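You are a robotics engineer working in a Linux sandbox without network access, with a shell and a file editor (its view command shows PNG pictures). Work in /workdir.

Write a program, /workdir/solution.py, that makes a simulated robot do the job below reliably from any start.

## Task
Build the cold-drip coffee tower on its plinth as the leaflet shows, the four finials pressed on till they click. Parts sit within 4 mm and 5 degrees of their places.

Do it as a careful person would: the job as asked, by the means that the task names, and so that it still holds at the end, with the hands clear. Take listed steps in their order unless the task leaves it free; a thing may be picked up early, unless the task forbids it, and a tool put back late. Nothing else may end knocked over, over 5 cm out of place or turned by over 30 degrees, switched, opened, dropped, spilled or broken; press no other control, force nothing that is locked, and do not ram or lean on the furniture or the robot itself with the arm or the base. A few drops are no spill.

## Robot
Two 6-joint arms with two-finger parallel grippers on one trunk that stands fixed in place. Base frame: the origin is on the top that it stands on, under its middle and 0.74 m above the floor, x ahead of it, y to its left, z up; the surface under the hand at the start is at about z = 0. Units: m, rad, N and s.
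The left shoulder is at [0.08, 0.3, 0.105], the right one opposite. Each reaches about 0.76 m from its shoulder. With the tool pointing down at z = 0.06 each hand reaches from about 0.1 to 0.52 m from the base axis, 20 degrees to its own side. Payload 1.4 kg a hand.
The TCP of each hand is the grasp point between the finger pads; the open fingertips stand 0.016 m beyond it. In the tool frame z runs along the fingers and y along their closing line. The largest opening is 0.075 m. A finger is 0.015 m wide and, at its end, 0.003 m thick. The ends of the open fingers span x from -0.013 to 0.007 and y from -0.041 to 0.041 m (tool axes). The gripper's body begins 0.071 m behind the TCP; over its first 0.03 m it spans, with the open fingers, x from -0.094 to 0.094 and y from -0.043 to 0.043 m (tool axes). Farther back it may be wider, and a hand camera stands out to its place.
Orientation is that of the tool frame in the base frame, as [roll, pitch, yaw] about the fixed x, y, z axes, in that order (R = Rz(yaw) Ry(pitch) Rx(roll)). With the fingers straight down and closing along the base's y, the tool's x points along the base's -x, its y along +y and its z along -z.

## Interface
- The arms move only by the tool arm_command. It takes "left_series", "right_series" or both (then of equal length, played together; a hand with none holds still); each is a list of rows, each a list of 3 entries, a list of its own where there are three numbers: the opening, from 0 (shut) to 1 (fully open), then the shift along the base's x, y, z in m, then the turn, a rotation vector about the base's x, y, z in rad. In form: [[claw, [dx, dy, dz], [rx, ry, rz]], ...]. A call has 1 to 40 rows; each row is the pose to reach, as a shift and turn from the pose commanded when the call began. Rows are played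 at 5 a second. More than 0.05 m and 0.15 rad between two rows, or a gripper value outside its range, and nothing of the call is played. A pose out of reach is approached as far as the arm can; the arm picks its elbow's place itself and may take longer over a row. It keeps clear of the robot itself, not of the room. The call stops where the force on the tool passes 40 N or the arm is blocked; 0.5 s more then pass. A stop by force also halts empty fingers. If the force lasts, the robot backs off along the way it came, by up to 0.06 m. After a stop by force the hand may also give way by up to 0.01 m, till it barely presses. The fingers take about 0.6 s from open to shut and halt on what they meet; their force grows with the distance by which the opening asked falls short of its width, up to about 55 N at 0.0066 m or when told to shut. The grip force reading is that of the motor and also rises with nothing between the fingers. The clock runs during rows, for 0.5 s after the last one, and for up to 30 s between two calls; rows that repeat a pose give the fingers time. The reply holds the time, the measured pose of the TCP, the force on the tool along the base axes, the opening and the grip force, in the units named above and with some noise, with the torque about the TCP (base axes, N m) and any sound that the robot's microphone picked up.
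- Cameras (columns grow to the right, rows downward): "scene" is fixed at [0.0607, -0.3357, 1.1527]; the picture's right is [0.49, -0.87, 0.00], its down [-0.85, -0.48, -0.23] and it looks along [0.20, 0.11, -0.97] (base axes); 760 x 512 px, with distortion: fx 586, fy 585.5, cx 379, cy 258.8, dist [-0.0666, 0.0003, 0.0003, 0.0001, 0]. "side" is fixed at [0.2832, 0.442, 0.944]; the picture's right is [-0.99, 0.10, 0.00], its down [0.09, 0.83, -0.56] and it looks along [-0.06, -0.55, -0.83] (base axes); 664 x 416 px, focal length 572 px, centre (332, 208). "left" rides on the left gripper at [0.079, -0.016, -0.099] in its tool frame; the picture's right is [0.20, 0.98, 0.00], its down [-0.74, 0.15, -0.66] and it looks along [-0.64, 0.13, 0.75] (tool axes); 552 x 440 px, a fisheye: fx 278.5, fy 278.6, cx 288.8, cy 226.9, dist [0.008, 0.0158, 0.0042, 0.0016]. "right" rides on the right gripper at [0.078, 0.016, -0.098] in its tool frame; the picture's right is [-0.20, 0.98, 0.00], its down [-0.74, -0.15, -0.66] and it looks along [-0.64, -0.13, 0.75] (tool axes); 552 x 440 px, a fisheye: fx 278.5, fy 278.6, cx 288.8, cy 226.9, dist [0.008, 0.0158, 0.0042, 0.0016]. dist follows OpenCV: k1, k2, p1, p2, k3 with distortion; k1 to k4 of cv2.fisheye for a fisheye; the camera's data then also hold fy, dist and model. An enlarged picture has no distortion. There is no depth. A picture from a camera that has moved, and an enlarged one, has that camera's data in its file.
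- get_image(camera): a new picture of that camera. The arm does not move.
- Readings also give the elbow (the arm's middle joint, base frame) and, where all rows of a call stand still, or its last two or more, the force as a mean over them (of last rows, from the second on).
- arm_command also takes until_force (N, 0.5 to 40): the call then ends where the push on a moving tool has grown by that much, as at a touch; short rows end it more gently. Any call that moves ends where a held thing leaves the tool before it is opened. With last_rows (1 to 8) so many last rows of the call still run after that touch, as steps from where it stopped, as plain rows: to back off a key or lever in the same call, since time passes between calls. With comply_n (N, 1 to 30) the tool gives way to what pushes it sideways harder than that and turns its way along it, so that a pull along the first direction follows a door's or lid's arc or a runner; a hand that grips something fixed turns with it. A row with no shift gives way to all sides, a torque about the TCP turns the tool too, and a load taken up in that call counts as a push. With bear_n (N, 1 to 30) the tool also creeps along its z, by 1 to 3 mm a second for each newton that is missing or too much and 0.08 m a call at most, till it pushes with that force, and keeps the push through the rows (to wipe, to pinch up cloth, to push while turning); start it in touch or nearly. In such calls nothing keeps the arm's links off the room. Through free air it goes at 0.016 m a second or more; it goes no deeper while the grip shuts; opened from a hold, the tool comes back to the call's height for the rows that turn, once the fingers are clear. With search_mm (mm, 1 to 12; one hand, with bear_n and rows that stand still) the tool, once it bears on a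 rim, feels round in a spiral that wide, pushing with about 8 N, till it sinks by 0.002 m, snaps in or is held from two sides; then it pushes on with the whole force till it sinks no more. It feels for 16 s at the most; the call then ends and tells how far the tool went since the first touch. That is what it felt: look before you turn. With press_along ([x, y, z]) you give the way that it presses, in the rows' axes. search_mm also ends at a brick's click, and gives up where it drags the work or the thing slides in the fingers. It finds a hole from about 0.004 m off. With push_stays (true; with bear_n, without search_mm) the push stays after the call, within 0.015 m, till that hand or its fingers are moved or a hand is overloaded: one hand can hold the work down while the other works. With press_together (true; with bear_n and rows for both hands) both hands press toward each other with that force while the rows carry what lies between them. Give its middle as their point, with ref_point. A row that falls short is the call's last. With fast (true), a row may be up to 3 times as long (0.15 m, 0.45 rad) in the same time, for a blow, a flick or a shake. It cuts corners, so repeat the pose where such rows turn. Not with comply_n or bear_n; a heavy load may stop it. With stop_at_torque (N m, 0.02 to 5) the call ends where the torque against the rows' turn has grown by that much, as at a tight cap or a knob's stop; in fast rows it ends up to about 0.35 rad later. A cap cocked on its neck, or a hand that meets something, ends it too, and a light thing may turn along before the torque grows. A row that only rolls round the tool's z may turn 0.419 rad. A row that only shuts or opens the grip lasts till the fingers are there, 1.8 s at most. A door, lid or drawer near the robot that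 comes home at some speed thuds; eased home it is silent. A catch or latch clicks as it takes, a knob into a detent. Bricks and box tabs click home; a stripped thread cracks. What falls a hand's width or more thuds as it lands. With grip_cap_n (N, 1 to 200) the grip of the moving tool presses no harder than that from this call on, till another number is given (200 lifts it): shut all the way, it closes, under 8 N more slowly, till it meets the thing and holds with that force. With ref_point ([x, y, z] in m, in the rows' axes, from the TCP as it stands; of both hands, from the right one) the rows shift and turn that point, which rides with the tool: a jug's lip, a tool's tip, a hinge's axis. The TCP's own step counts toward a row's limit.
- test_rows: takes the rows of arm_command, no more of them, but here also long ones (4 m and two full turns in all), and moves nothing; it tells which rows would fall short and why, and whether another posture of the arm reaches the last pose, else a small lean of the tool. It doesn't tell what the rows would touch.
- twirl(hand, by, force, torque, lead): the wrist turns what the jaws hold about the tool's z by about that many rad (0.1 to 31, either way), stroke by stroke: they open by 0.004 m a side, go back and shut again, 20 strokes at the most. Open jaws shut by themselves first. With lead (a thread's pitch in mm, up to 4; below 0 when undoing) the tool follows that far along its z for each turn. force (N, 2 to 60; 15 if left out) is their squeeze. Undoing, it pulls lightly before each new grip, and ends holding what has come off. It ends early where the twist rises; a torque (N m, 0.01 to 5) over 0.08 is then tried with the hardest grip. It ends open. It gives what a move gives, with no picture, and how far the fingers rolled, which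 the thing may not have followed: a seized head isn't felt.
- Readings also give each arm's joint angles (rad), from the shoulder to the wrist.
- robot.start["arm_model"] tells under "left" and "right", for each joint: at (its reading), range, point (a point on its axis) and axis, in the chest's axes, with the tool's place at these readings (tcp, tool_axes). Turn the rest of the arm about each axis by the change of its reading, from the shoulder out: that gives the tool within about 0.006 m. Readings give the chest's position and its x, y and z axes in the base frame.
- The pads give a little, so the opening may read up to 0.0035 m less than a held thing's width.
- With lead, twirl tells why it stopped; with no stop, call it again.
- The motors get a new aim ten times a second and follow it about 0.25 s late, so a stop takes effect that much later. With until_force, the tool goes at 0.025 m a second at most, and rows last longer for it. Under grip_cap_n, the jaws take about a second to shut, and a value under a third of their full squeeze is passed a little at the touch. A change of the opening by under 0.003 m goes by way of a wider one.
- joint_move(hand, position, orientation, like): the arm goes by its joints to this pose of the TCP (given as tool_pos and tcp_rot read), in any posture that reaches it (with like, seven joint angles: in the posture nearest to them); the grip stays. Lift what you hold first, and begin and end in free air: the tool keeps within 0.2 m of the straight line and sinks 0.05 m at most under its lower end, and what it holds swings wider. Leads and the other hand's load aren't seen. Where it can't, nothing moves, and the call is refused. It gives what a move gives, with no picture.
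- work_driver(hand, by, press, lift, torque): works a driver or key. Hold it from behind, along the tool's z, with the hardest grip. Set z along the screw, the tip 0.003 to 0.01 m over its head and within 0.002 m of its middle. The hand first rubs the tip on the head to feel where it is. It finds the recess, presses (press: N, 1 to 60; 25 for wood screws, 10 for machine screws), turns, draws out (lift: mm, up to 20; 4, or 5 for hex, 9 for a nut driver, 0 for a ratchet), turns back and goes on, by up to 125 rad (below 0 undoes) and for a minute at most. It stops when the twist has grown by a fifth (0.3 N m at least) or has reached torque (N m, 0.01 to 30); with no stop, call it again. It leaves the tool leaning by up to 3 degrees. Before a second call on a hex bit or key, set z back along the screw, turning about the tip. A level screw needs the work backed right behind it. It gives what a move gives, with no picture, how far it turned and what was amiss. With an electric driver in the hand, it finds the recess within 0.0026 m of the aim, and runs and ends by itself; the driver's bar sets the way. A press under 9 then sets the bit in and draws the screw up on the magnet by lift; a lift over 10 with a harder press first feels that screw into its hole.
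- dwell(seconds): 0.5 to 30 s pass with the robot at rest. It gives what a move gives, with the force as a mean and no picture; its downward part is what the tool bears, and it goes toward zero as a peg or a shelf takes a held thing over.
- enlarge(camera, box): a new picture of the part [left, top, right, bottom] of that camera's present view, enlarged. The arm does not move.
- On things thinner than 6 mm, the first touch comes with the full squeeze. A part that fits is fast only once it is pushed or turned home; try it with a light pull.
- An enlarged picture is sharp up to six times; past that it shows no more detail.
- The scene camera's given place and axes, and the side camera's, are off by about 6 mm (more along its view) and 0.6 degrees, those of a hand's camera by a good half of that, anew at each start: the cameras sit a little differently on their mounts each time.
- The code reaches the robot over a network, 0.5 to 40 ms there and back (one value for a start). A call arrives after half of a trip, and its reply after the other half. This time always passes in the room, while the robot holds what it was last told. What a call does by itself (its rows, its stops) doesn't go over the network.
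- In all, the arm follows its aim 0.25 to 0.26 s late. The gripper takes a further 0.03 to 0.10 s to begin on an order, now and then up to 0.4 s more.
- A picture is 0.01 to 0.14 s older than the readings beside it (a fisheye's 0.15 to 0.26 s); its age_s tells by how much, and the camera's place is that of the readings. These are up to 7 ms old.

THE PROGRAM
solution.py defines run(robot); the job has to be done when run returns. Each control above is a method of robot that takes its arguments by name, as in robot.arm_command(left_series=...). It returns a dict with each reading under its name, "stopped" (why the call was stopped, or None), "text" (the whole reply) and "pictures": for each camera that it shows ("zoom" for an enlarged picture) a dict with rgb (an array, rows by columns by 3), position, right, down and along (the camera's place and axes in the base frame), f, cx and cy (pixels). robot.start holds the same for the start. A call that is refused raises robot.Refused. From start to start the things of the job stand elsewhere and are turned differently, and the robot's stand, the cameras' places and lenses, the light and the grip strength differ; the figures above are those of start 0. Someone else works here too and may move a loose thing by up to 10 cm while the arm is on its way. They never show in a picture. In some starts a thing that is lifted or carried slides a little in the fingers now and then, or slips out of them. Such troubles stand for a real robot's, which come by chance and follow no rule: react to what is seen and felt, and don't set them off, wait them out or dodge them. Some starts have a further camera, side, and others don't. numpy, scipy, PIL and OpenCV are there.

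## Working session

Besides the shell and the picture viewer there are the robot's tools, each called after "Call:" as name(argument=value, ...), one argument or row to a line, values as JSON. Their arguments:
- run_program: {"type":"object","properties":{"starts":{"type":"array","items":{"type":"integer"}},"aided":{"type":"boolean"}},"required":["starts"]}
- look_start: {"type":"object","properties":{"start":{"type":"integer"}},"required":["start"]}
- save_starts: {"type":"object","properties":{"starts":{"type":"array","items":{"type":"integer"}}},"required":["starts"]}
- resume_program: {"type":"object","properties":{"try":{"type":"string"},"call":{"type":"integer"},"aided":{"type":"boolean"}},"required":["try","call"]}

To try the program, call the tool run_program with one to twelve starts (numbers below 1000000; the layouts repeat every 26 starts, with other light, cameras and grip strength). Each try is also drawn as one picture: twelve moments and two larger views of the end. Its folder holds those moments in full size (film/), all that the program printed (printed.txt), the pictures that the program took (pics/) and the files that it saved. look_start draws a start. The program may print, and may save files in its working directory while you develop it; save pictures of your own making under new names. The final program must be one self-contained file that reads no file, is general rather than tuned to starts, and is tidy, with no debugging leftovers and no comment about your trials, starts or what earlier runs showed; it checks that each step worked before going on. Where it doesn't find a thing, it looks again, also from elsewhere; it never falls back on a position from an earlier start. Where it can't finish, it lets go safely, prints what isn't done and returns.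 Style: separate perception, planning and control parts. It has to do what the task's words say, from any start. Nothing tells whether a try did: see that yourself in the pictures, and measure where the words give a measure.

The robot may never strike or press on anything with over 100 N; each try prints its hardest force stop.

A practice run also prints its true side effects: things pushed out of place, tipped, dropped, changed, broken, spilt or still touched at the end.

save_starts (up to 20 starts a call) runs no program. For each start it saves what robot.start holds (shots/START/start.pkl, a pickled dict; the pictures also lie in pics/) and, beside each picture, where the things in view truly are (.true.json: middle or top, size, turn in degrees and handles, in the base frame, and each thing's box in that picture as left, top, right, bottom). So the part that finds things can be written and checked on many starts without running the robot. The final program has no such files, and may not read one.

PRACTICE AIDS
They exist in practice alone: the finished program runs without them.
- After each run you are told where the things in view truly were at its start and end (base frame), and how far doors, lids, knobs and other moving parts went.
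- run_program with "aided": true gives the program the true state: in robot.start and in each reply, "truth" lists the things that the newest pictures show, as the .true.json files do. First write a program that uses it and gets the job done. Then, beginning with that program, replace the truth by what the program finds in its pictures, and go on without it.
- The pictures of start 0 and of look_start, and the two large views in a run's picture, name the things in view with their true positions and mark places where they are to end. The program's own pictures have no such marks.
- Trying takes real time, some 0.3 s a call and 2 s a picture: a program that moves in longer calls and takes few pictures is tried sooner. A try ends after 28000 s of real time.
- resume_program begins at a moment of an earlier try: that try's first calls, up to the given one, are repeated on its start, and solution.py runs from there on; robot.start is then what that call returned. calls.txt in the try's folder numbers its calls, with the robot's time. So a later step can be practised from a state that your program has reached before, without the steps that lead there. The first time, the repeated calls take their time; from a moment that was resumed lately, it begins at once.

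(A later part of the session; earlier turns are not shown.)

```bash
cd /workdir && cat src/00_head.py src/10_geom.py src/20_solids.py src/25_parts.py src/30_view.py
```

```text
"""Builds the cold-drip coffee tower on its plinth, step by step as the leaflet shows."""

import itertools
from contextlib import suppress
from dataclasses import dataclass, replace

import cv2
import numpy as np
from scipy.linalg import block_diag
from scipy.sparse.csgraph import dijkstra
from scipy.spatial import ConvexHull
from scipy.spatial.transform import Rotation
# ---------------------------------------------------------------- geometry

UP = np.array([0.0, 0.0, 1.0])


def rot_x(a):
    c, s = np.cos(a), np.sin(a)
    return np.array([[1, 0, 0], [0, c, -s], [0, s, c]])


def rot_y(a):
    c, s = np.cos(a), np.sin(a)
    return np.array([[c, 0, s], [0, 1, 0], [-s, 0, c]])


def rot_z(a):
    c, s = np.cos(a), np.sin(a)
    return np.array([[c, -s, 0], [s, c, 0], [0, 0, 1]])


def frame(rot=None, pos=None):
    m = np.eye(4)
    if rot is not None:
        m[:3, :3] = rot
    if pos is not None:
        m[:3, 3] = pos
    return m


def spin(angle):
    return frame(rot_z(angle))


def skew(v):
    """The matrix of the cross product with v."""
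    return np.array([[0, -v[2], v[1]], [v[2], 0, -v[0]], [-v[1], v[0], 0]])


def carried(lever):
    """How a step of a frame shows at a point that lies lever away from its origin."""
    return np.block([[np.eye(3), -skew(lever)], [np.zeros((3, 3)), np.eye(3)]])


def variances(*deviations):
    return np.diag(np.square(np.concatenate([np.atleast_1d(d) for d in deviations])))


def shift(x, y, z):
    return frame(pos=(x, y, z))


def inverse(m):
    return frame(m[:3, :3].T, -m[:3, :3].T @ m[:3, 3])


def apply(m, points):
    return np.asarray(points, float) @ m[:3, :3].T + m[:3, 3]


def apply_each(frames, point):
    return frames[..., :3, :3] @ np.asarray(point, float) + frames[..., :3, 3]


def unit(v):
    return v / np.maximum(np.linalg.norm(v, axis=-1, keepdims=True), 1e-12)


def turn(rotvec):
    return cv2.Rodrigues(np.asarray(rotvec, float))[0]


def rotvec(rot):
    return Rotation.from_matrix(rot).as_rotvec()


def moved(m, step):
    """The frame m shifted by step[:3] and turned about its own origin by step[3:], in its parent's axes."""
    return frame(turn(step[3:]) @ m[:3, :3], m[:3, 3] + step[:3])


def step_between(a, b):
    """The step for which moved(a, step) is b."""
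    return np.r_[b[:3, 3] - a[:3, 3], rotvec(b[:3, :3] @ a[:3, :3].T)]


def yaw_of(m):
    return np.arctan2(m[1, 0], m[0, 0])


def lean_of(m):
    return np.arccos(np.clip(m[2, 2], -1, 1))


def lies(m):
    return lean_of(m) > 0.8


def aligning(a, b):
    """The least rotation that takes the direction a to the direction b."""
    axis = np.cross(a, b)
    return turn(unit(axis) * np.arctan2(np.linalg.norm(axis), np.dot(a, b)))
# ---------------------------------------------------------------- solids and their outlines

class Lathe:
    """A solid of revolution about z. The profile lists (radius, height) in mm, with the material to its left."""

    def __init__(self, profile, at=(0, 0), clear=False, plain=()):
        self.profile = np.array(profile, float) / 1000
        self.at = np.array([at[0], at[1], 0]) / 1000
        self.clear = clear
        self.plain = plain
        self.run = np.diff(self.profile, axis=0)
        self.normal = unit(self.run[:, ::-1] * [1, -1])

    def outline(self, eye):
        """Points and tangents of the creases and the silhouette as seen from eye, and which of them face it."""
        eye = eye - self.at
        found = [self._crease(i, eye) for i in range(1, len(self.profile) - 1) if i not in self.plain]
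        found += [self._silhouette(i, eye) for i in range(len(self.run)) if abs(self.normal[i, 0]) > 0.1]
        points, tangents, facing = (np.concatenate(x) for x in zip(*found))
        return points + self.at, tangents, facing

    def _crease(self, i, eye):
        radius, height = self.profile[i]
        radial = circle(24 if radius < 0.006 else 40 if radius < 0.012 else 80)
        points = radius * radial + height * UP
        below, above = (np.sum((n[0] * radial + n[1] * UP) * unit(eye - points), axis=1) > 0.02
                        for n in self.normal[i - 1:i + 1])
        convex = self.run[i - 1, 0] * self.run[i, 1] > self.run[i - 1, 1] * self.run[i, 0]
        if self.normal[i - 1] @ self.normal[i] > 0.8:
            return points, np.cross(UP, radial), (below != above) & convex
        return points, np.cross(UP, radial), below | above if convex or self.clear else below & above

    def _silhouette(self, i, eye):
        (nr, nz), count = self.normal[i], 1 + int(np.hypot(*self.run[i]) / 0.0012)
        radius, height = (self.profile[i] + np.outer((np.arange(count) + 0.5) / count, self.run[i])).T
        cosine = (nr * radius[0] + nz * (height[0] - eye[2])) / (nr * max(np.hypot(eye[0], eye[1]), 1e-6))
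        sides = np.arctan2(eye[1], eye[0]) + np.array([1, -1]) * np.arccos(np.clip(cosine, -1, 1))
        radial = np.repeat(np.c_[np.cos(sides), np.sin(sides), [0, 0]], count, axis=0)
        points = np.tile(radius, 2)[:, None] * radial + np.tile(height, 2)[:, None] * UP
        tangents = unit(np.cross(nr * radial + nz * UP, eye - points))
        return points, tangents, np.full(2 * count, abs(cosine) < 1 and nr > 0)

    def hides(self, points, eye):
        if self.clear:
            return np.zeros(len(points), bool)
        start, ray = sight_lines(points - self.at, eye - self.at)
        (r0, z0), (dr, dz) = self.profile[:-1].T[:, :, None], self.run.T[:, :, None]
        dz = np.where(np.abs(dz) < 1e-6, 1e-6, dz)
        base, slope = r0 + dr / dz * (start[:, 2] - z0), dr / dz * ray[:, 2]
        a = np.sum(ray[:, :2] ** 2, axis=1) - slope ** 2
        b = np.sum(start[:, :2] * ray[:, :2], axis=1) - base * slope
        c = np.sum(start[:, :2] ** 2, axis=1) - base ** 2
        with np.errstate(invalid="ignore", divide="ignore"):
            t = (-b + np.array([1, -1])[:, None, None] * np.sqrt(b * b - a * c)) / a
            along = (start[:, 2] + t * ray[:, 2] - z0) / dz
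            return np.any((t > 0) & (t < 1) & (along > 0) & (along < 1), axis=(0, 1))


class Ring:
    """A level circle drawn on glass: the border of a band or, with a thickness, both sides of a bead."""

    def __init__(self, radius, height, thickness=0.0):
        self.radius, self.height, self.thickness = radius / 1000, height / 1000, thickness / 1000

    def outline(self, eye):
        radial = circle(64)
        points, tangents = self.radius * radial + self.height * UP, np.cross(UP, radial)
        if self.thickness:
            aside = unit(np.cross(tangents, eye - points)) * self.thickness / 2
            points, tangents = np.r_[points + aside, points - aside], np.r_[tangents, tangents]
        return points, tangents, np.ones(len(points), bool)

    def hides(self, points, eye):
        return np.zeros(len(points), bool)


class Slab:
    """A board with rounded corners and through holes (x, y, radius), all in mm."""

    def __init__(self, length, width, bottom, top, corner=0.0, holes=()):
        self.half = np.array([length, width]) / 2000
        self.levels = np.array([bottom, top]) / 1000
        self.holes = np.array(holes, float).reshape(-1, 3) / 1000
        rim, outward = [], []
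        for k in range(4):
            out, along = rot_z(k * np.pi / 2)[:, :2].T
            depth, reach = np.abs(np.array([out[:2], along[:2]])) @ (self.half - corner / 1000)
            offsets = np.linspace(-1, 1, int(reach / 0.001) + 2)[1:-1] * reach
            bend = np.linspace(0, np.pi / 2, int(corner) + 2)[1:-1]
            fan = np.outer(np.cos(bend), out) + np.outer(np.sin(bend), along)
            rim += [(depth + corner / 1000) * out + np.outer(offsets, along),
                    depth * out + reach * along + fan * corner / 1000]
            outward += [np.tile(out, (len(offsets), 1)), fan]
        for x, y, radius in self.holes:
            radial = circle(24 if radius < 0.006 else 56)
            rim.append([x, y, 0] + radius * radial)
            outward.append(-radial)
        self.rim, self.outward = np.concatenate(rim), np.concatenate(outward)

    def outline(self, eye):
        wall = np.sum(self.outward * (eye - self.rim), axis=1) > 0
        points = np.r_[self.rim + self.levels[0] * UP, self.rim + self.levels[1] * UP]
        facing = np.r_[wall | (eye[2] < self.levels[0]), wall | (eye[2] > self.levels[1])]
        return points, np.tile(np.cross(UP, self.outward), (2, 1)), facing

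    def hides(self, points, eye):
        start, ray = sight_lines(points, eye)
        ray = np.where(np.abs(ray) < 1e-9, 1e-9, ray)
        lower, upper = np.r_[-self.half, self.levels[0]], np.r_[self.half, self.levels[1]]
        t = np.sort([(lower - start) / ray, (upper - start) / ray], axis=0)
        enter, leave = np.maximum(t[0].max(axis=1), 0), np.minimum(t[1].min(axis=1), 1)
        hidden = leave > enter
        for x, y, radius in self.holes:
            ends = [np.linalg.norm((start + s[:, None] * ray)[:, :2] - [x, y], axis=1) for s in (enter, leave)]
            hidden &= np.maximum(*ends) > radius
        return hidden


class Hull:
    """The convex hull of some corners in mm. Its outline is its silhouette."""

    def __init__(self, corners):
        hull = ConvexHull(np.array(corners, float) / 1000)
        self.planes, self.edges = hull.equations, []
        for face, others in enumerate(hull.neighbors):
            for other in others[others > face]:
                self.edges.append((face, other, *hull.points[np.intersect1d(*hull.simplices[[face, other]])]))

    def outline(self, eye):
        front, points, tangents = self.planes @ np.r_[eye, 1] > 0, [], []
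        for face, other, a, b in self.edges:
            if front[face] != front[other]:
                count = int(np.linalg.norm(b - a) / 0.0007) + 1
                points.append(a + np.outer((np.arange(count) + 0.5) / count, b - a))
                tangents.append(np.tile(unit(b - a), (count, 1)))
        points = np.concatenate(points)
        return points, np.concatenate(tangents), np.ones(len(points), bool)

    def hides(self, points, eye):
        start, ray = sight_lines(points, eye)
        gap, rate = start @ self.planes[:, :3].T + self.planes[:, 3], ray @ self.planes[:, :3].T
        t = -gap / np.where(np.abs(rate) < 1e-9, 1e-9, rate)
        return np.where(rate > -1e-9, t, 1).min(axis=1).clip(max=1) > np.where(rate < 0, t, 0).max(axis=1).clip(0)


class Balls:
    """Balls in metres that only serve to hide other things."""

    def __init__(self, centres, radii):
        self.centres, self.radii = centres, radii

    def hides(self, points, eye):
        ray, offsets = (eye - points)[:, None], self.centres - points[:, None]
        along = np.clip(np.sum(offsets * ray, axis=2) / np.sum(ray ** 2, axis=2), 0, 1)
        return np.any(np.linalg.norm(offsets - along[..., None] * ray, axis=2) < self.radii, axis=1)


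def circle(count):
    angles = (np.arange(count) + 0.5) * 2 * np.pi / count
    return np.c_[np.cos(angles), np.sin(angles), np.zeros(count)]


def sight_lines(points, eye):
    """Segments (start, vector) to the eye that begin just clear of the points' own surface."""
    start = points + unit(eye - points) * 0.0012
    return start, eye - start


def shape_of(*solids):
    """A shape is a list of solids, each with its own frame."""
    return [(solid, np.eye(4)) for solid in solids]


def placed(shape, pose):
    return [(solid, pose @ place) for solid, place in shape]
# ---------------------------------------------------------------- the kit

@dataclass(eq=False)
class Kind:
    """A kind of thing, in mm about the middle of its foot.

    blocks: its bulk as upright prisms (half length, half width, corner radius, bore radius, bottom, top).
    patch: how it looks from above (colour, height, half length, half width, corner radius).
    grip: the height of the fingertips' ends on it, and its width there. weight and squeeze are in N.
    toppled: its lean in degrees and the height of its foot when it lies on its side, and its half width then.
    """
    name: str
    shape: list
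    blocks: list
    patch: tuple = ()
    grip: tuple = (0, 0)
    toppled: tuple = ()
    weight: float = 0.3
    squeeze: float = 200.0
    round: bool = True

    def __post_init__(self):
        self.blocks, self.grip = np.array(self.blocks, float) / 1000, np.array(self.grip, float) / 1000
        self.height = self.blocks[:, 5].max()
        self.radius = (np.hypot(self.blocks[:, 0], self.blocks[:, 1]) + self.blocks[:, 2]).max()
        self.least_fit = 0.38 if "glass" in self.patch else 0.5

    def lying(self):
        """Its pose when it lies along x with its middle over the origin."""
        return frame(rot_y(np.radians(self.toppled[0])), (-self.height / 2, 0, self.toppled[1] / 1000))


def pin(bottom, top):
    """Profile of a chamfered brass pin."""
    return [(3.93, bottom), (3.93, top - 1.5), (2.45, top), (0, top)]


def drum(radius, bottom, top, bore=0):
    return 0, 0, radius, bore, bottom, top


def corners_of(blocks):
    """Corners of the boxes round some blocks."""
    return np.array([(x * (half_x + corner), y * (half_y + corner), z) for half_x, half_y, corner, _, *levels in blocks
                     for x, y, z in itertools.product((-1, 1), (-1, 1), levels)])


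def block_distances(points, things):
    """Distance from each point to the nearest of some things, each given by its pose and its blocks."""
    backs = np.float32([back for pose, blocks in things for back in [inverse(pose)] * len(blocks)])
    half_x, half_y, corner, bore, bottom, top = np.float32(np.concatenate([blocks for _, blocks in things])).T
    x, y, z = (np.float32(points) @ backs[:, k, :3].T + backs[:, k, 3] for k in range(3))
    side = np.hypot(np.maximum(np.abs(x) - half_x, 0), np.maximum(np.abs(y) - half_y, 0)) - corner
    side, end = np.maximum(side, np.where(bore > 0, bore - np.hypot(x, y), -1)), np.maximum(bottom - z, z - top)
    return np.where((side > 0) & (end > 0), np.hypot(side, end), np.maximum(side, end)).min(axis=-1)


PINS = [(x, y) for x in (-52, 52) for y in (-18, 18)]
RACK_PINS = [(x, y) for y in (-27, 27) for x in (-103, -51, 1, 53)]
RACK_CUP = (105, 0)
SPIGOT = Lathe([(5.25, 0), (13.6, 0), (14.95, 1.3), (14.95, 15.9), (5.25, 15.9), (5.25, 0)])

PLINTH = Kind("plinth", shape_of(
    Slab(169.9, 95.9, 1.5, 18.5), Lathe([(31.1, 20), (33, 20), (33, 25.9), (31.1, 25.9), (31.1, 20), (33, 20)]),
    *[Lathe([(0, 20), (3.9, 20), (3.9, 29.5), (2.75, 30.9), (0, 30.9)], at) for at in PINS]),
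    [(84, 47, 1, 0, 0, 20), (52, 18, 4, 0, 20, 31), drum(33, 20, 26)], ("dark wood", 18, 82, 45, 2), round=False)
RACK = Kind("rack", shape_of(Slab(249.8, 89.8, 0, 8.4), Lathe([(0, 8.4), (10.8, 8.4), (10.8, 22.8), (0, 22.8)], RACK_CUP)),
            [(124, 44, 1, 0, 0, 9), (104, 27, 11, 0, 9, 24)], ("light wood", 9, 122, 42, 2), round=False)
LEG = Kind("wooden leg", shape_of(Lathe([(0, 0), (8.42, 0), (8.42, 84.1)] + pin(84.1, 105.1))),
           [drum(8.5, 0, 84), drum(4, 84, 105)], grip=(64, 17), toppled=(90, 8.45, 8))
POST = Kind("brass post", shape_of(Lathe([(0, 0), (6.9, 0), (6.9, 78)] + pin(78, 98))),
            [drum(7, 0, 78), drum(4, 78, 98)], grip=(58, 14), toppled=(90, 6.9, 7), weight=0.7)
SHELF = Kind("shelf", shape_of(Slab(131.8, 57.6, 0.15, 9.85, 8, [(0, 0, 15.5)] + [(x, y, 4.55) for x, y in PINS])),
             [(58, 21, 8, 15.5, 0, 10)], ("dark wood", 9, 57, 20, 8), (2, 58), round=False)
CARAFE = Kind("carafe", shape_of(
    Lathe([(0, 1.1), (28.55, 1.1), (28.55, 46.1), (22, 62), (0, 62)], clear=True, plain=(2, 3)),
    Ring(21.45, 61.05, 2.1), Ring(28.65, 29.4), Ring(28.65, 43.6)),
    [drum(28.5, 0, 54), drum(23, 54, 62)], ("glass", 32, 0, 0, 28), (24, 57), (90, 28.6, 27), squeeze=30)
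CYLINDER = Kind("coffee cylinder", shape_of(
    SPIGOT, Lathe([(0, 15.9), (23.95, 15.9), (23.95, 66), (0, 66)], clear=True, plain=(2,)),
    Ring(22.35, 65, 2.05), Ring(24.2, 49.2, 0.7)),
    [drum(15, 0, 16), drum(24, 16, 66, 21)], ("glass", 38, 0, 0, 24), (42, 48), (90, 24.2, 23), squeeze=30)
FLASK = Kind("water flask", shape_of(
    SPIGOT, Lathe([(0, 16), (28.5, 16), (28.5, 72), (0, 72)], clear=True, plain=(2,)),
    Ring(26.95, 71.25, 1.85), *[Ring(28.65, z, 0.75) for z in (31.7, 43.7, 55.7)]),
    [drum(15, 0, 16), drum(28.5, 16, 72, 25.5)], ("glass", 42, 0, 0, 28), (48, 57), (90, 28.7, 27), squeeze=30)
FILTER = Kind("drip filter", shape_of(
    Lathe([(0, 0), (17.3, 0), (19.45, 2.7), (19.45, 9), (3, 9), (3, 46.7), (5.95, 46.7), (5.95, 58.4), (4.5, 60),
           (0, 60)])),
    [drum(19.5, 0, 9), drum(6, 9, 60)], ("white", 8, 0, 0, 18), (47, 12), (105, 21.1, 11))
NEEDLE = Kind("valve needle", shape_of(Lathe([(0, 0), (3.9, 0), (3.9, 13.4), (8.92, 13.4), (8.92, 16.3)] + pin(16.3, 93.8))),
              [drum(9, 13, 17), drum(4, 0, 94)], grip=(76, 8), toppled=(93.8, 10, 4.5))
LID = Kind("lid", shape_of(
    Lathe([(4.8, 0), (23.4, 0), (23.4, 5.9), (29, 5.9), (29, 10), (10.9, 10), (10.9, 24), (4.8, 24), (4.8, 0)])),
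    [drum(29, 0, 10), drum(11, 10, 24)], ("dark wood", 10, 0, 0, 28), (12.5, 22))
FINIAL = Kind("finial", shape_of(
    Lathe([(0, 0), (7.9, 0), (7.9, 10), (9.43, 13.7), (9.43, 17.4), (7.56, 20.9), (4.1, 23.1), (0, 24)])),
    [drum(9.5, 0, 24)], ("brass", 14, 0, 0, 8), (8, 19), (87, 8.5, 9))
LEAFLET = Kind("leaflet", [(Slab(298, 430, -0.1, 0.1), frame(rot_y(-np.pi / 2), (0, 0, 0.149)))],
               [(3, 215, 2, 0, 0, 298)], round=False)
LEAFLET_LEAN = 0.535

GLASSES = [CARAFE, CYLINDER, FLASK]
STOCK = {PLINTH: 1, RACK: 1, SHELF: 2, CARAFE: 1, CYLINDER: 1, FLASK: 1, FILTER: 1, LID: 1, FINIAL: 4,
         LEG: 4, POST: 4, NEEDLE: 1}
ON_RACK = [(LEG if y < 0 else POST, shift(x / 1000, y / 1000, 0.009)) for x, y in RACK_PINS] + [
    (NEEDLE, shift(RACK_CUP[0] / 1000, RACK_CUP[1] / 1000, 0.0098))]
# ---------------------------------------------------------------- perception: pictures and outline fitting

class View:
    """One picture with its lens. Points are given in the camera's own frame."""

    DIRECTIONS = 12

    def __init__(self, picture):
        self.rgb = np.ascontiguousarray(picture["rgb"], np.uint8)
        self.size = np.array(self.rgb.shape[1::-1])
        self.focal = np.array([picture["f"], picture.get("fy", picture["f"])], float)
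        self.centre = np.array([picture["cx"], picture["cy"]], float) - 0.5
        self.model, self.dist = picture.get("model"), picture.get("dist")
        u, _, v = np.linalg.svd(np.array([picture["right"], picture["down"], picture["along"]], float).T)
        self.told_pose = frame(u @ v, picture["position"])
        self.image = cv2.GaussianBlur(np.sqrt(self.rgb.astype(np.float32) / 255 + 0.02), (0, 0), 0.7)
        self._responses = {}

    def project(self, points):
        points = np.atleast_2d(points)
        if self.model == "fisheye":
            radius = np.maximum(np.hypot(points[:, 0], points[:, 1]), 1e-9)
            angle = np.arctan2(radius, points[:, 2])
            flat = points[:, :2] * (angle * np.polyval(np.r_[self.dist[::-1], 1], angle ** 2) / radius)[:, None]
        else:
            flat = points[:, :2] / np.maximum(points[:, 2:], 1e-3)
            if self.model == "radial":
                k1, k2, p1, p2, k3 = self.dist
                (x, y), r2 = flat.T, np.minimum(np.sum(flat ** 2, axis=1), 3.0)
                flat = flat * np.polyval([k3, k2, k1, 1], r2)[:, None]
                flat += np.c_[2 * p1 * x * y + p2 * (r2 + 2 * x * x), p1 * (r2 + 2 * y * y) + 2 * p2 * x * y]
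        return flat * self.focal + self.centre

    def slopes(self, points):
        """How the pixels change with the points: an array of 2 by 3 matrices."""
        pixels = self.project(points)
        return np.stack([self.project(points + d) - pixels for d in np.eye(3) * 1e-5], axis=2) / 1e-5

    def inside(self, pixels, margin=0):
        return np.all((pixels >= margin) & (pixels <= self.size - 1 - margin), axis=-1)

    def sample(self, image, pixels):
        pixels = np.asarray(pixels, np.float32)
        return cv2.remap(image, pixels[..., 0], pixels[..., 1], cv2.INTER_LINEAR, borderMode=cv2.BORDER_REPLICATE)

    def responses(self, spread):
        """For each edge direction, a map of how near a clear edge of that direction is (0 to 1)."""
        if not self._responses:
            gx, gy = (cv2.Sobel(self.image, cv2.CV_32F, *order, scale=0.125) for order in ((1, 0), (0, 1)))
            xx, xy, yy = (cv2.GaussianBlur(np.sum(a * b, axis=2), (0, 0), 0.6) for a, b in ((gx, gx), (gx, gy), (gy, gy)))
            angle, strength = 0.5 * np.arctan2(2 * xy, xx - yy), np.sqrt(np.hypot(xx - yy, 2 * xy))
            self.noise = max(float(np.median(strength)), 0.001)
            clear = np.clip((strength - 2 * self.noise) / (5 * self.noise + 0.012), 0, 1)
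            self._responses[0] = [clear * np.clip(1.3 - 2.6 * np.abs(np.sin(angle - k * np.pi / self.DIRECTIONS)), 0, 1)
                                  for k in range(self.DIRECTIONS)]
        if spread not in self._responses:
            disc = cv2.getStructuringElement(cv2.MORPH_ELLIPSE, (2 * (spread // 2) + 1,) * 2)
            maps = [cv2.GaussianBlur(cv2.dilate(m.astype(np.float32), disc), (0, 0), 0.5 * spread)
                    for m in self._responses[0]]
            self._responses[spread] = np.pad(maps, ((0, 0), (1, 1), (1, 1)))
        return self._responses[spread]

    def support(self, pixels, normals, spread):
        """Edge response under each outline point; pixels may hold many placings of the outline."""
        direction = np.rint(np.arctan2(normals[:, 1], normals[:, 0]) / np.pi * self.DIRECTIONS).astype(int)
        index = np.clip(pixels + 1.5, 0, self.size + 1).astype(int)
        return self.responses(spread)[direction % self.DIRECTIONS, index[..., 1], index[..., 0]]

    def nearest_edges(self, pixels, normals, reach):
        """Distance along each normal to the likeliest edge within reach, and how clear that edge is."""
        offsets = np.arange(-np.ceil(reach) - 2, np.ceil(reach) + 2.1, 0.5)
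        line = pixels[:, None] + offsets[:, None] * normals[:, None]
        along = normals[:, None, ::-1] * [1, -1]
        profile = sum(self.sample(self.image, line + k * along) for k in (-1.5, 0, 1.5)) / 3
        strength = np.linalg.norm(profile[:, 2:] - profile[:, :-2], axis=2)
        before, peak, after = strength[:, :-2], strength[:, 1:-1], strength[:, 2:]
        offsets = offsets[2:-2]
        clear = np.clip((peak - 1.5 * self.noise) / (4 * self.noise + 0.008), 0, 1) * ((peak >= before) & (peak > after))
        best = np.argmax(clear * np.sqrt(peak) * np.exp(-2 * (offsets / reach) ** 2), axis=1)
        before, peak, after, clear = (x[np.arange(len(best)), best] for x in (before, peak, after, clear))
        return offsets[best] + 0.25 * (before - after) / np.minimum(before - 2 * peak + after, -1e-9), clear


@dataclass
class Outline:
    """The visible edges of a shape in one view, and how they move with a step of the shape's pose."""
    points: np.ndarray
    pixels: np.ndarray
    normals: np.ndarray
    motion: np.ndarray


def outline_of(view, shape, pose, occluders=()):
    """Outline of a shape whose pose is given in the camera's frame, as are those of the solids that may hide it."""
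    points, tangents = [], []
    for solid, place in placed(shape, pose):
        p, t, facing = solid.outline(inverse(place)[:3, 3])
        points.append(apply(place, p[facing]))
        tangents.append(t[facing] @ place[:3, :3].T)
    points, tangents = np.concatenate(points), np.concatenate(tangents)
    keep = view.inside(view.project(points), 3) & (points[:, 2] > 0.02)
    for solid, place in placed(shape, pose) + list(occluders):
        back = inverse(place)
        keep[keep] = ~solid.hides(apply(back, points[keep]), back[:3, 3])
    points, slopes = points[keep], view.slopes(points[keep])
    normals = unit(np.einsum("nij,nj->ni", slopes, tangents[keep]))[:, ::-1] * [1, -1]
    motion = np.concatenate([slopes, np.cross((points - pose[:3, 3])[:, None], slopes)], axis=2)
    return Outline(points, view.project(points), normals, motion)


@dataclass
class Fit:
    """A fitted pose in the camera's frame, what the picture alone tells of it, and the share of edges found."""
    pose: np.ndarray
    information: np.ndarray
    pull: np.ndarray
    quality: float
    points: np.ndarray


def search_pose(view, shape, pose, covariance, occluders=()):
    """The pose within the prior whose outline lies best on the picture's edges, by a narrowing random search."""
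    random = np.random.default_rng(0)
    values, vectors = np.linalg.eigh(covariance)
    root = vectors * np.sqrt(np.maximum(values, 1e-14))
    best, scatter, count = np.zeros((1, 6)), np.eye(6), 3000
    for _ in range(6):
        line = outline_of(view, shape, moved(pose, root @ best[0]), occluders)
        if len(line.points) < 12:
            break
        some = random.permutation(len(line.points))[:220]
        motion = (line.motion[some] @ root).astype(np.float32)
        blur = np.sqrt(np.mean(np.sum((motion @ scatter) ** 2, axis=2)))
        spread = int(2 ** np.clip(np.round(np.log2(max(blur, 1) / 2.5)), 0, 4))
        trials = np.r_[best, best[random.integers(len(best), size=count)] + random.normal(size=(count, 6)) @ scatter.T]
        pixels = line.pixels[some].astype(np.float32) + np.einsum(
            "nij,kj->kni", motion, (trials - best[0]).astype(np.float32), optimize=True)
        scores = view.support(pixels, line.normals[some], spread).mean(axis=1) - 0.002 * np.sum(trials ** 2, axis=1)
        best = trials[np.argsort(-scores)[:40]]
        if blur < 2.0:
            break
        stiffness = np.einsum("nij,nik->jk", motion, motion) / len(motion) / (0.45 * blur) ** 2
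        scatter, count = np.linalg.cholesky(np.linalg.inv(stiffness + 1.5 * np.eye(6))), 1500
    return moved(pose, root @ best[0])


def fit_pose(view, shape, pose, covariance, occluders=()):
    """Fits the shape to the picture, given a prior pose and the covariance of a step from it."""
    prior, stiffness = pose, np.linalg.inv(covariance + 1e-12 * np.eye(6))
    view.responses(1)
    pose = search_pose(view, shape, prior, covariance, occluders)
    for reach in (5.0, 4.0, 3.0, 2.0, 2.0):
        line = outline_of(view, shape, pose, occluders)
        if len(line.points) < 12:
            return Fit(prior, np.zeros((6, 6)), np.zeros(6), 0.0, line.points)
        gaps, clear = view.nearest_edges(line.pixels, line.normals, reach)
        rows, off, step = np.einsum("ni,nij->nj", line.normals, line.motion), step_between(prior, pose), np.zeros(6)
        for _ in range(4):
            weights = clear * np.clip(1 - ((gaps - rows @ step) / reach) ** 2, 0, 1) ** 2
            weights = weights * min(1.0, 120 / max(weights.sum(), 1))
            information, pull = rows.T @ (weights[:, None] * rows), rows.T @ (weights * gaps)
            step = np.linalg.solve(information + stiffness, pull - stiffness @ off)
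        pose = moved(pose, step)
    found = (np.abs(gaps - rows @ step) < 1.2) * view.support(line.pixels, line.normals, 1).clip(0, 0.4) / 0.4
    return Fit(pose, information, pull - information @ step, float(found.mean()), line.points)
```

```bash
cd /workdir && cat src/35_build.py src/40_belief.py src/42_spot.py
```

```text
# ---------------------------------------------------------------- the robot's build

SIDES = {"left": 1, "right": -1}
LOWER = np.array([-2.583, -1.536, 0.035, -1.536, -1.536, -2.06])
UPPER = np.array([2.583, 2.06, 3.054, 1.536, 1.536, 2.06])
AXES = np.array([(0, 0, 1), (0, 1, 0), (0, 1, 0), (0, 1, 0), (0, 0, -1), (1, 0, 0)], float)
ZEROS = np.array([0, 0, -np.pi / 2, 0, 0, 0])
LINKS = np.array([(0, 0, 0), (0.02, 0, 0), (0, 0, 0.264), (0.245, 0, 0.06), (0.074, 0, 0), (0, 0, 0)])
TOOL = frame([[0, 0, 1], [0, 1, 0], [-1, 0, 0]], (0.1663, 0, -0.044))
MASSES = np.array([0, 1.0, 1.0, 0.45, 0.4, 0.7])
CENTRES = np.array([(0, 0, 0), (0, 0, 0.13), (0.12, 0, 0.055), (0.05, 0, 0.03), (0, 0, 0), (0.07, 0, 0)])
WIDEST = 0.075

FINGER_END = Hull([(7, 0, 16), (-5, 0, 16), (6.3, 2.6, 15.5), (-4.5, 2.6, 15.5),
                   (7.5, 0, -10), (-30, 0, -10), (5, 7.4, -10), (-26, 7.4, -10)])
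FINGER_ROOT = Hull([(8.5, -0.3, -8), (-29, -0.3, -8), (6, 7.6, -8), (-26, 7.6, -8),
                    (10, -0.3, -56), (-75, -0.3, -56), (6, 29, -46), (-75, 29, -46), (6, 29, -56)])
PALM = Hull(list(itertools.product((-94, 12), (-50, 50), (-52, -80))))
FINGER_BALLS = [(x, y, z, radius) for z, y, radius, xs in (
    (14, 1.3, 2, (-4, 0.5, 5)), (8, 1.9, 2.6, (-10, -3, 4.5)), (0, 2.6, 3.2, (-18, -11, -3, 4)),
    (-10, 3.7, 4.2, (-26, -16, -6, 3.5)), (-22, 7, 7.5, (-33, -22, -10, 1)), (-34, 10, 10.5, (-45, -31, -16, -2)),
    (-50, 14, 14, (-80, -62, -44, -25, -5))) for x in xs]
PALM_BALLS = [(x, y, -68, 17) for x in (-80, -55, -30, -4) for y in (-29, 0, 29)] + [
    (-44, 0, -100, 33), (-44, 0, -130, 33), (-44, 0, -166, 36), (-86, 0, -95, 17)]
CAMERA_BALLS = [(87, 16, -108, 19), (62, 12, -110, 10), (42, 9, -112, 10), (22, 6, -114, 10), (2, 3, -116, 10)]
ARM_BALLS = {1: [(0, 0, 130, 42), (0, 0, 200, 42), (0, 0, 264, 50)],
             2: [(60, 0, 55, 42), (125, 0, 60, 38), (185, 0, 60, 38), (245, 0, 60, 42)],
             3: [(40, 0, 45, 36), (74, 0, 50, 40)]}


def shoulder(hand):
    return np.array([0.06, 0.3 * SIDES[hand], 0.105])


def told_pose(reply, hand):
    return frame(Rotation.from_euler("xyz", reply[hand + "_tcp_rot"]).as_matrix(), reply[hand + "_tool_pos"])


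def link_frames(hand, joints, errors=np.zeros((6, 6))):
    """The frames of the six links and of the tool, for any array of postures."""
    angles = (np.asarray(joints) + ZEROS)[..., None, None]
    chain = [frame(pos=shoulder(hand))]
    for j, axis in enumerate(AXES):
        joint = np.zeros(angles.shape[:-3] + (4, 4)) + np.eye(4)
        angle, cross = angles[..., j, :, :], skew(axis)
        joint[..., :3, :3] += np.sin(angle) * cross + (1 - np.cos(angle)) * (cross @ cross)
        chain.append(chain[-1] @ moved(frame(pos=LINKS[j]), errors[j]) @ joint)
    return np.stack(chain[1:] + [chain[-1] @ TOOL], axis=-3)


def tool_pose(hand, joints):
    return link_frames(hand, joints)[..., 6, :, :]


def joints_for(hand, poses):
    """The elbow-up posture for any array of tool poses; NaN where the arm is too short."""
    wrist = poses @ inverse(TOOL)
    x, y, z = np.moveaxis(wrist[..., :3, 3] - shoulder(hand), -1, 0)
    swing = np.arctan2(y, x)
    c, s = np.cos(swing)[..., None], np.sin(swing)[..., None]
    ahead, aside, up = (c * wrist[..., 0, :3] + s * wrist[..., 1, :3], c * wrist[..., 1, :3] - s * wrist[..., 0, :3],
                        wrist[..., 2, :3])
    pitch = np.arctan2(-up[..., 0], ahead[..., 0])
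    out, rise = np.hypot(x, y) - LINKS[1, 0] - LINKS[4, 0] * np.cos(pitch), z + LINKS[4, 0] * np.sin(pitch)
    upper, fore = np.linalg.norm(LINKS[2:4], axis=1)
    with np.errstate(invalid="ignore"):
        bend = np.arccos((out ** 2 + rise ** 2 - upper ** 2 - fore ** 2) / (2 * upper * fore))
    lean = np.arctan2(out, rise) - np.arctan2(fore * np.sin(bend), upper + fore * np.cos(bend))
    elbow = bend + np.arctan2(LINKS[3, 2], LINKS[3, 0])
    return np.stack([swing, lean, elbow, pitch - lean - elbow + np.pi / 2, -np.arcsin(np.clip(aside[..., 0], -1, 1)),
                     np.arctan2(-aside[..., 2], aside[..., 1])], axis=-1)


def joint_margin(joints):
    return np.nan_to_num(np.minimum(joints - LOWER, UPPER - joints).min(axis=-1), nan=-1)


def joint_slopes(frames, point):
    """The step at a point on the hand for a unit turn of each joint, in columns."""
    axes = np.einsum("jab,jb->ja", frames[:6, :3, :3], AXES)
    return np.r_[np.cross(axes, point - frames[:6, :3, 3]).T, axes.T]


def gravity_torques(frames):
    """The torque of the links' weight on each joint, for any array of link frames."""
    rots, origins, borne = frames[..., :6, :3, :3], frames[..., :6, :3, 3], np.triu(np.ones((6, 6))) * MASSES
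    centres, axes = (np.einsum("...jab,jb->...ja", rots, vectors) for vectors in (CENTRES, AXES))
    moments = borne @ (centres + origins) - borne.sum(axis=1)[:, None] * origins
    return -9.81 * np.cross(axes, moments)[..., 2]


def finger_shape(solid, opening):
    return [(solid, np.diag([1.0, side, 1, 1]) @ shift(0, opening / 2, 0)) for side in (1, -1)]


def hand_shape(opening):
    return finger_shape(FINGER_END, opening) + finger_shape(FINGER_ROOT, opening) + shape_of(PALM)


def hand_balls(hand, opening):
    """Balls (x, y, z, radius) that cover the hand, in the tool's frame."""
    finger = np.array(FINGER_BALLS, float) + [0, opening * 500, 0, 0]
    camera = np.array(CAMERA_BALLS) * [1, -SIDES[hand], 1, 1]
    return np.r_[finger, finger * [1, -1, 1, 1], PALM_BALLS, camera] / 1000


def robot_balls(frames, on_tool):
    """Centres and radii of balls that cover the arm and what rides on the tool, for any array of link frames."""
    groups = [(6, on_tool)] + [(link, np.array(balls) / 1000) for link, balls in ARM_BALLS.items()]
    centres = [balls[:, :3] @ np.swapaxes(frames[..., k, :3, :3], -1, -2) + frames[..., k, None, :3, 3]
               for k, balls in groups]
    return np.concatenate(centres, axis=-2), np.concatenate([balls[:, 3] for _, balls in groups])
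# ---------------------------------------------------------------- perception: one joint estimate of robot and things

def on_table(slide, twist=0.0):
    """Covariance of the pose of a thing that stands flat."""
    return variances([slide, slide, 0.0002, 0.001, 0.001, twist])


def standing(slide):
    """Covariance of the pose of a part relative to its seat."""
    return variances([slide, slide, 0.0003, 0.005, 0.005, 0.0])


class Belief:
    """A Kalman filter over the errors of its members. Links are pairs of a member and a Jacobian."""

    def __init__(self):
        self.covariance, self.members = np.zeros((0, 0)), []

    def enrol(self, member, covariance):
        member.index = len(self.covariance) + np.arange(len(covariance))
        self.covariance = block_diag(self.covariance, covariance)
        self.members.append(member)

    def _rows(self, links):
        rows = np.zeros((6, len(self.covariance)))
        for member, slopes in links:
            rows[:, member.index] += slopes
        return rows

    def spread(self, links):
        rows = self._rows(links)
        return rows @ self.covariance @ rows.T

    def rebase(self, index, links, noise):
        """From now on the six errors at index are those that the links give, plus fresh noise."""
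        rows = self._rows(links)
        cross = rows @ self.covariance
        self.covariance[index, :], self.covariance[:, index] = cross, cross.T
        self.covariance[np.ix_(index, index)] = cross @ rows.T + noise

    def observe(self, links, information, pull):
        rows = self._rows(links)
        cross = self.covariance @ rows.T
        gain = cross @ np.linalg.inv(np.eye(6) + information @ rows @ cross)
        self.covariance -= gain @ information @ cross.T
        self.covariance = (self.covariance + self.covariance.T) / 2
        for member in self.members:
            member.nudge(gain[member.index] @ pull)


class Body:
    """A thing with its pose: in the base frame, or in the frame of the camera of the hand that holds it."""

    def __init__(self, belief, kind, pose, covariance):
        self.kind, self.pose, self.holder, self.peg, self.seated = kind, pose, None, None, False
        belief.enrol(self, covariance)

    def nudge(self, step):
        self.pose = moved(self.pose, step)

    def drift(self, slide):
        """Covariance of a shift by about this much, as a loose thing may have had where it rests."""
        if lies(self.pose):
            return variances([slide, slide, slide / 3, 4 * slide, 4 * slide, 10 * slide])
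        return on_table(slide, 8 * slide * (not self.kind.round))


class FixedCamera:
    def __init__(self, belief, name, view):
        self.name, self.lens, self.pose = name, view, view.told_pose
        belief.enrol(self, variances([0.007] * 3, [0.01] * 3))

    def nudge(self, step):
        self.pose = moved(self.pose, step)

    def locate(self, view=None):
        return self.pose, np.eye(6)


class HandCamera:
    """The camera on a hand, with the arm's errors that set its true place apart from the one that is read.

    The errors are: each link's frame, each joint's give under gravity, its play to the side of the load and
    to the side of its last motion, the camera's mount, and a rest that fades as the arm moves.
    """
    FRAMES, GIVE, PLAY, LAG, MOUNT, REST = (slice(a, b) for a, b in itertools.pairwise((0, 36, 42, 48, 54, 60, 66)))
    REST_SPREAD = variances([0.0008] * 3, [0.004] * 3)

    def __init__(self, belief, hand, view, told_tool):
        self.belief, self.name, self.lens = belief, hand, view
        self.told_mount = inverse(told_tool) @ view.told_pose
        self.errors, self.joints, self.way, self.opening = np.zeros(66), joints_for(hand, told_tool), np.zeros(6), WIDEST
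        frames = np.c_[np.full((6, 3), 0.0015), 0.006 + 0.035 * np.abs(AXES)]
        frames[0] = 0.006, 0.006, 0.004, 0.013, 0.013, 0.04
        belief.enrol(self, block_diag(variances(frames.ravel(), [0, 0.003, 0.003, 0.015, 0.015, 0.015], [0.005] * 6,
                                                [0.0025] + [0.001] * 5, [0.003] * 3, [0.007] * 3), self.REST_SPREAD))

    def nudge(self, step):
        self.errors += step

    def track(self, joints, opening):
        """Takes in a new reading."""
        change = joints - self.joints
        self.way = np.clip(self.way + change / 0.003, -1, 1)
        self.joints, self.opening = joints, opening
        self.loosen(np.linalg.norm(change))

    def loosen(self, travel, scale=1.0):
        kept = np.exp(-travel / 0.8)
        slopes = np.eye(66)[self.REST] * kept
        self.errors[self.REST] *= kept
        self.belief.rebase(self.index[self.REST], [(self, slopes)], (1 - kept ** 2) * scale ** 2 * self.REST_SPREAD)

    @property
    def mount(self):
        return moved(self.told_mount, self.errors[self.MOUNT])

    def _loads(self, joints):
        torques = gravity_torques(link_frames(self.name, joints))
        return torques, np.tanh(torques / 0.05), self.way

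    def frames(self, joints):
        """The true frames of the links and the tool, for any array of readings."""
        give = sum(load * self.errors[part] for load, part in zip(self._loads(joints), (self.GIVE, self.PLAY, self.LAG)))
        return link_frames(self.name, joints + give, self.errors[self.FRAMES].reshape(6, 6))

    def tool(self, joints=None):
        """The true pose of the tool at these readings."""
        return moved(self.frames(self.joints if joints is None else joints)[6], self.errors[self.REST])

    def shape(self):
        """The hand and the arm in the base frame, as they hide things from other cameras."""
        body = hand_balls(self.name, self.opening)[2 * len(FINGER_BALLS):]
        arm = Balls(*robot_balls(self.frames(self.joints), body + [0, 0, 0, 0.004]))
        return placed(hand_shape(self.opening), self.tool()) + shape_of(arm)

    def readings_for(self, pose):
        """The joint readings at which the tool truly has this pose."""
        aim = joints = joints_for(self.name, pose)
        for _ in range(4):
            if np.all(np.isfinite(joints)):
                joints = joints + aim - joints_for(self.name, self.tool(joints))
        return joints

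    def locate(self, view=None):
        """The camera's pose, at the view's readings if one is given, and how it moves with the errors."""
        joints = self.joints if view is None else joints_for(self.name, view.told_pose @ inverse(self.told_mount))
        frames, tool = self.frames(joints), self.tool(joints)
        pose = tool @ self.mount
        parents = [np.eye(3)] + list(frames[:5, :3, :3])
        columns = [carried(pose[:3, 3] - frames[j, :3, 3]) @ block_diag(parents[j], parents[j]) for j in range(6)]
        columns += [joint_slopes(frames, pose[:3, 3]) * load for load in self._loads(joints)]
        columns += [block_diag(tool[:3, :3], tool[:3, :3]), carried(pose[:3, 3] - tool[:3, 3])]
        return pose, np.concatenate(columns, axis=1)
# ---------------------------------------------------------------- perception: spotting things on the table by colour

def ramp(x, low, high):
    return np.clip((x - low) / (high - low), 0, 1).astype(np.float32)


class TopView:
    """A picture laid out flat on the table, with each spot's likeness to the colours of the kit."""
    CELL = 0.003
    GRID = np.stack(np.meshgrid(np.arange(-0.3, 0.85, CELL), np.arange(-0.95, 0.8, CELL), indexing="ij"), axis=-1)

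    def __init__(self, view, camera_pose):
        self.view, self.back = view, inverse(camera_pose)
        self.logs = np.log(cv2.GaussianBlur(view.rgb, (0, 0), 0.7).astype(np.float32) + 8)
        x, y = np.moveaxis(self.GRID, -1, 0)
        colours, self.seen = self._laid_out(self.logs, 0.0)
        middle = colours[self.seen & (x > 0.05) & (x < 0.5) & (np.abs(y + 0.1) < 0.5)]
        self.table = np.median(middle[middle[:, 0] >= np.median(middle[:, 0]) - 0.2], axis=0) if len(middle) else 0.0

    def _laid_out(self, image, height, grid=GRID):
        points = apply(self.back, np.concatenate([grid, np.full(grid.shape[:2] + (1,), height)], axis=2))
        pixels = self.view.project(points.reshape(-1, 3)).reshape(grid.shape)
        return self.view.sample(image, pixels), self.view.inside(pixels) & (points[..., 2] > 0.02)

    def likeness(self, height, grid=GRID):
        colours, seen = self._laid_out(self.logs, height, grid)
        red, light, blue = np.moveaxis(colours - self.table, -1, 0)
        warm, yellow = red - light, light - blue
        maps = {"table": (ramp(-np.abs(warm), -0.07, -0.04) * ramp(-np.abs(yellow - 0.02), -0.12, -0.07)
                          * ramp(light, -0.6, -0.4)),
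                "dark wood": ramp(warm, 0.0, 0.06) * ramp(-light, 0.12, 0.3) * ramp(-yellow, -0.4, -0.25),
                "light wood": ramp(warm, 0.05, 0.12) * ramp(yellow, 0.03, 0.12),
                "brass": ramp(yellow, 0.25, 0.6) * ramp(-warm, -0.55, -0.4),
                "glass": ramp(-warm, 0.01, 0.05) * ramp(-light, 0.05, 0.2) * ramp(light, -1.5, -1.1),
                "white": ramp(-yellow, 0.03, 0.08) * ramp(light, -0.15, 0.0)}
        return {name: likeness * seen for name, likeness in maps.items()}

    def lacks(self, kind, pose):
        """Whether the table shows where a thing should stand."""
        colour, height, half_x, half_y, radius = kind.patch
        points = apply(pose, circle(16) * (np.array([half_x, half_y, 0]) + 0.6 * radius) / 1000)
        maps = self.likeness(pose[2, 3] + height / 1000, points[None, :, :2])
        return maps["table"].mean() > max(0.5, maps[colour].mean())

    def shadow_of(self, clouds):
        """The spots of the table that the hulls of these clouds of points hide from the camera."""
        mask = np.zeros(self.logs.shape[:2], np.uint8)
        for points in (apply(self.back, cloud) for cloud in clouds):
            if np.any(ahead := points[:, 2] > 0.02):
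                pixels = self.view.project(points[ahead]).clip(-2000, 2000)
                cv2.fillConvexPoly(mask, cv2.convexHull(np.int32(np.rint(pixels))), 1)
        return cv2.dilate(self._laid_out(mask, 0.0)[0], np.ones((7, 7))) > 0

    def spots(self, kind, count):
        """The likeliest poses of a thing that stands on the table: its colour within its footprint, table around."""
        colour, height, *footprint = kind.patch
        maps = self.likeness(height / 1000)
        return self._matches(maps[colour], maps["table"], np.array(footprint) / 1000, count)

    def strays(self, kind, known, count):
        """The likeliest places of a toppled part: where something that is not known covers the table."""
        height, radius = np.array(kind.toppled[1:]) / 1000
        maps = self.likeness(min(height, radius))
        odd = np.maximum(1 - maps["table"], maps["glass"]) * (self.seen & ~known)
        return self._matches(odd, 1 - odd, np.array([kind.height / 2 - radius, 0, radius]), count)

    def _matches(self, inside, around, footprint, count):
        """Frames on the table at which a footprint (half length, half width, corner radius) suits two maps best."""
        half, radius = footprint[:2], footprint[2]
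        reach = int((np.hypot(*half) + radius + 0.03) / self.CELL)
        offsets = np.stack(np.mgrid[-reach:reach + 1, -reach:reach + 1], axis=-1) * self.CELL
        yaws, scores = np.arange(0, np.pi, np.pi / 30 if half.any() else np.pi), []
        for yaw in yaws:
            gap = np.linalg.norm(np.maximum(np.abs(offsets @ rot_z(yaw)[:2, :2]) - half, 0), axis=2) - radius
            inner, outer = (np.float32(m / m.sum()) for m in (gap <= 0, (gap > 0.008) & (gap < 0.022)))
            scores.append(cv2.filter2D(inside, -1, inner - 0.6 * outer) * (0.25 + 0.75 * cv2.filter2D(around, -1, outer)))
        best, turned, found = np.max(scores, axis=0), np.argmax(scores, axis=0), []
        while len(found) < count and best.max() > 0.13:
            cell = np.unravel_index(best.argmax(), best.shape)
            found.append(frame(rot_z(yaws[turned[cell]]), np.r_[self.GRID[cell], 0]))
            best[np.linalg.norm(self.GRID - self.GRID[cell], axis=2) < max(1.2 * (np.hypot(*half) + radius), 0.018)] = 0
        return found
```

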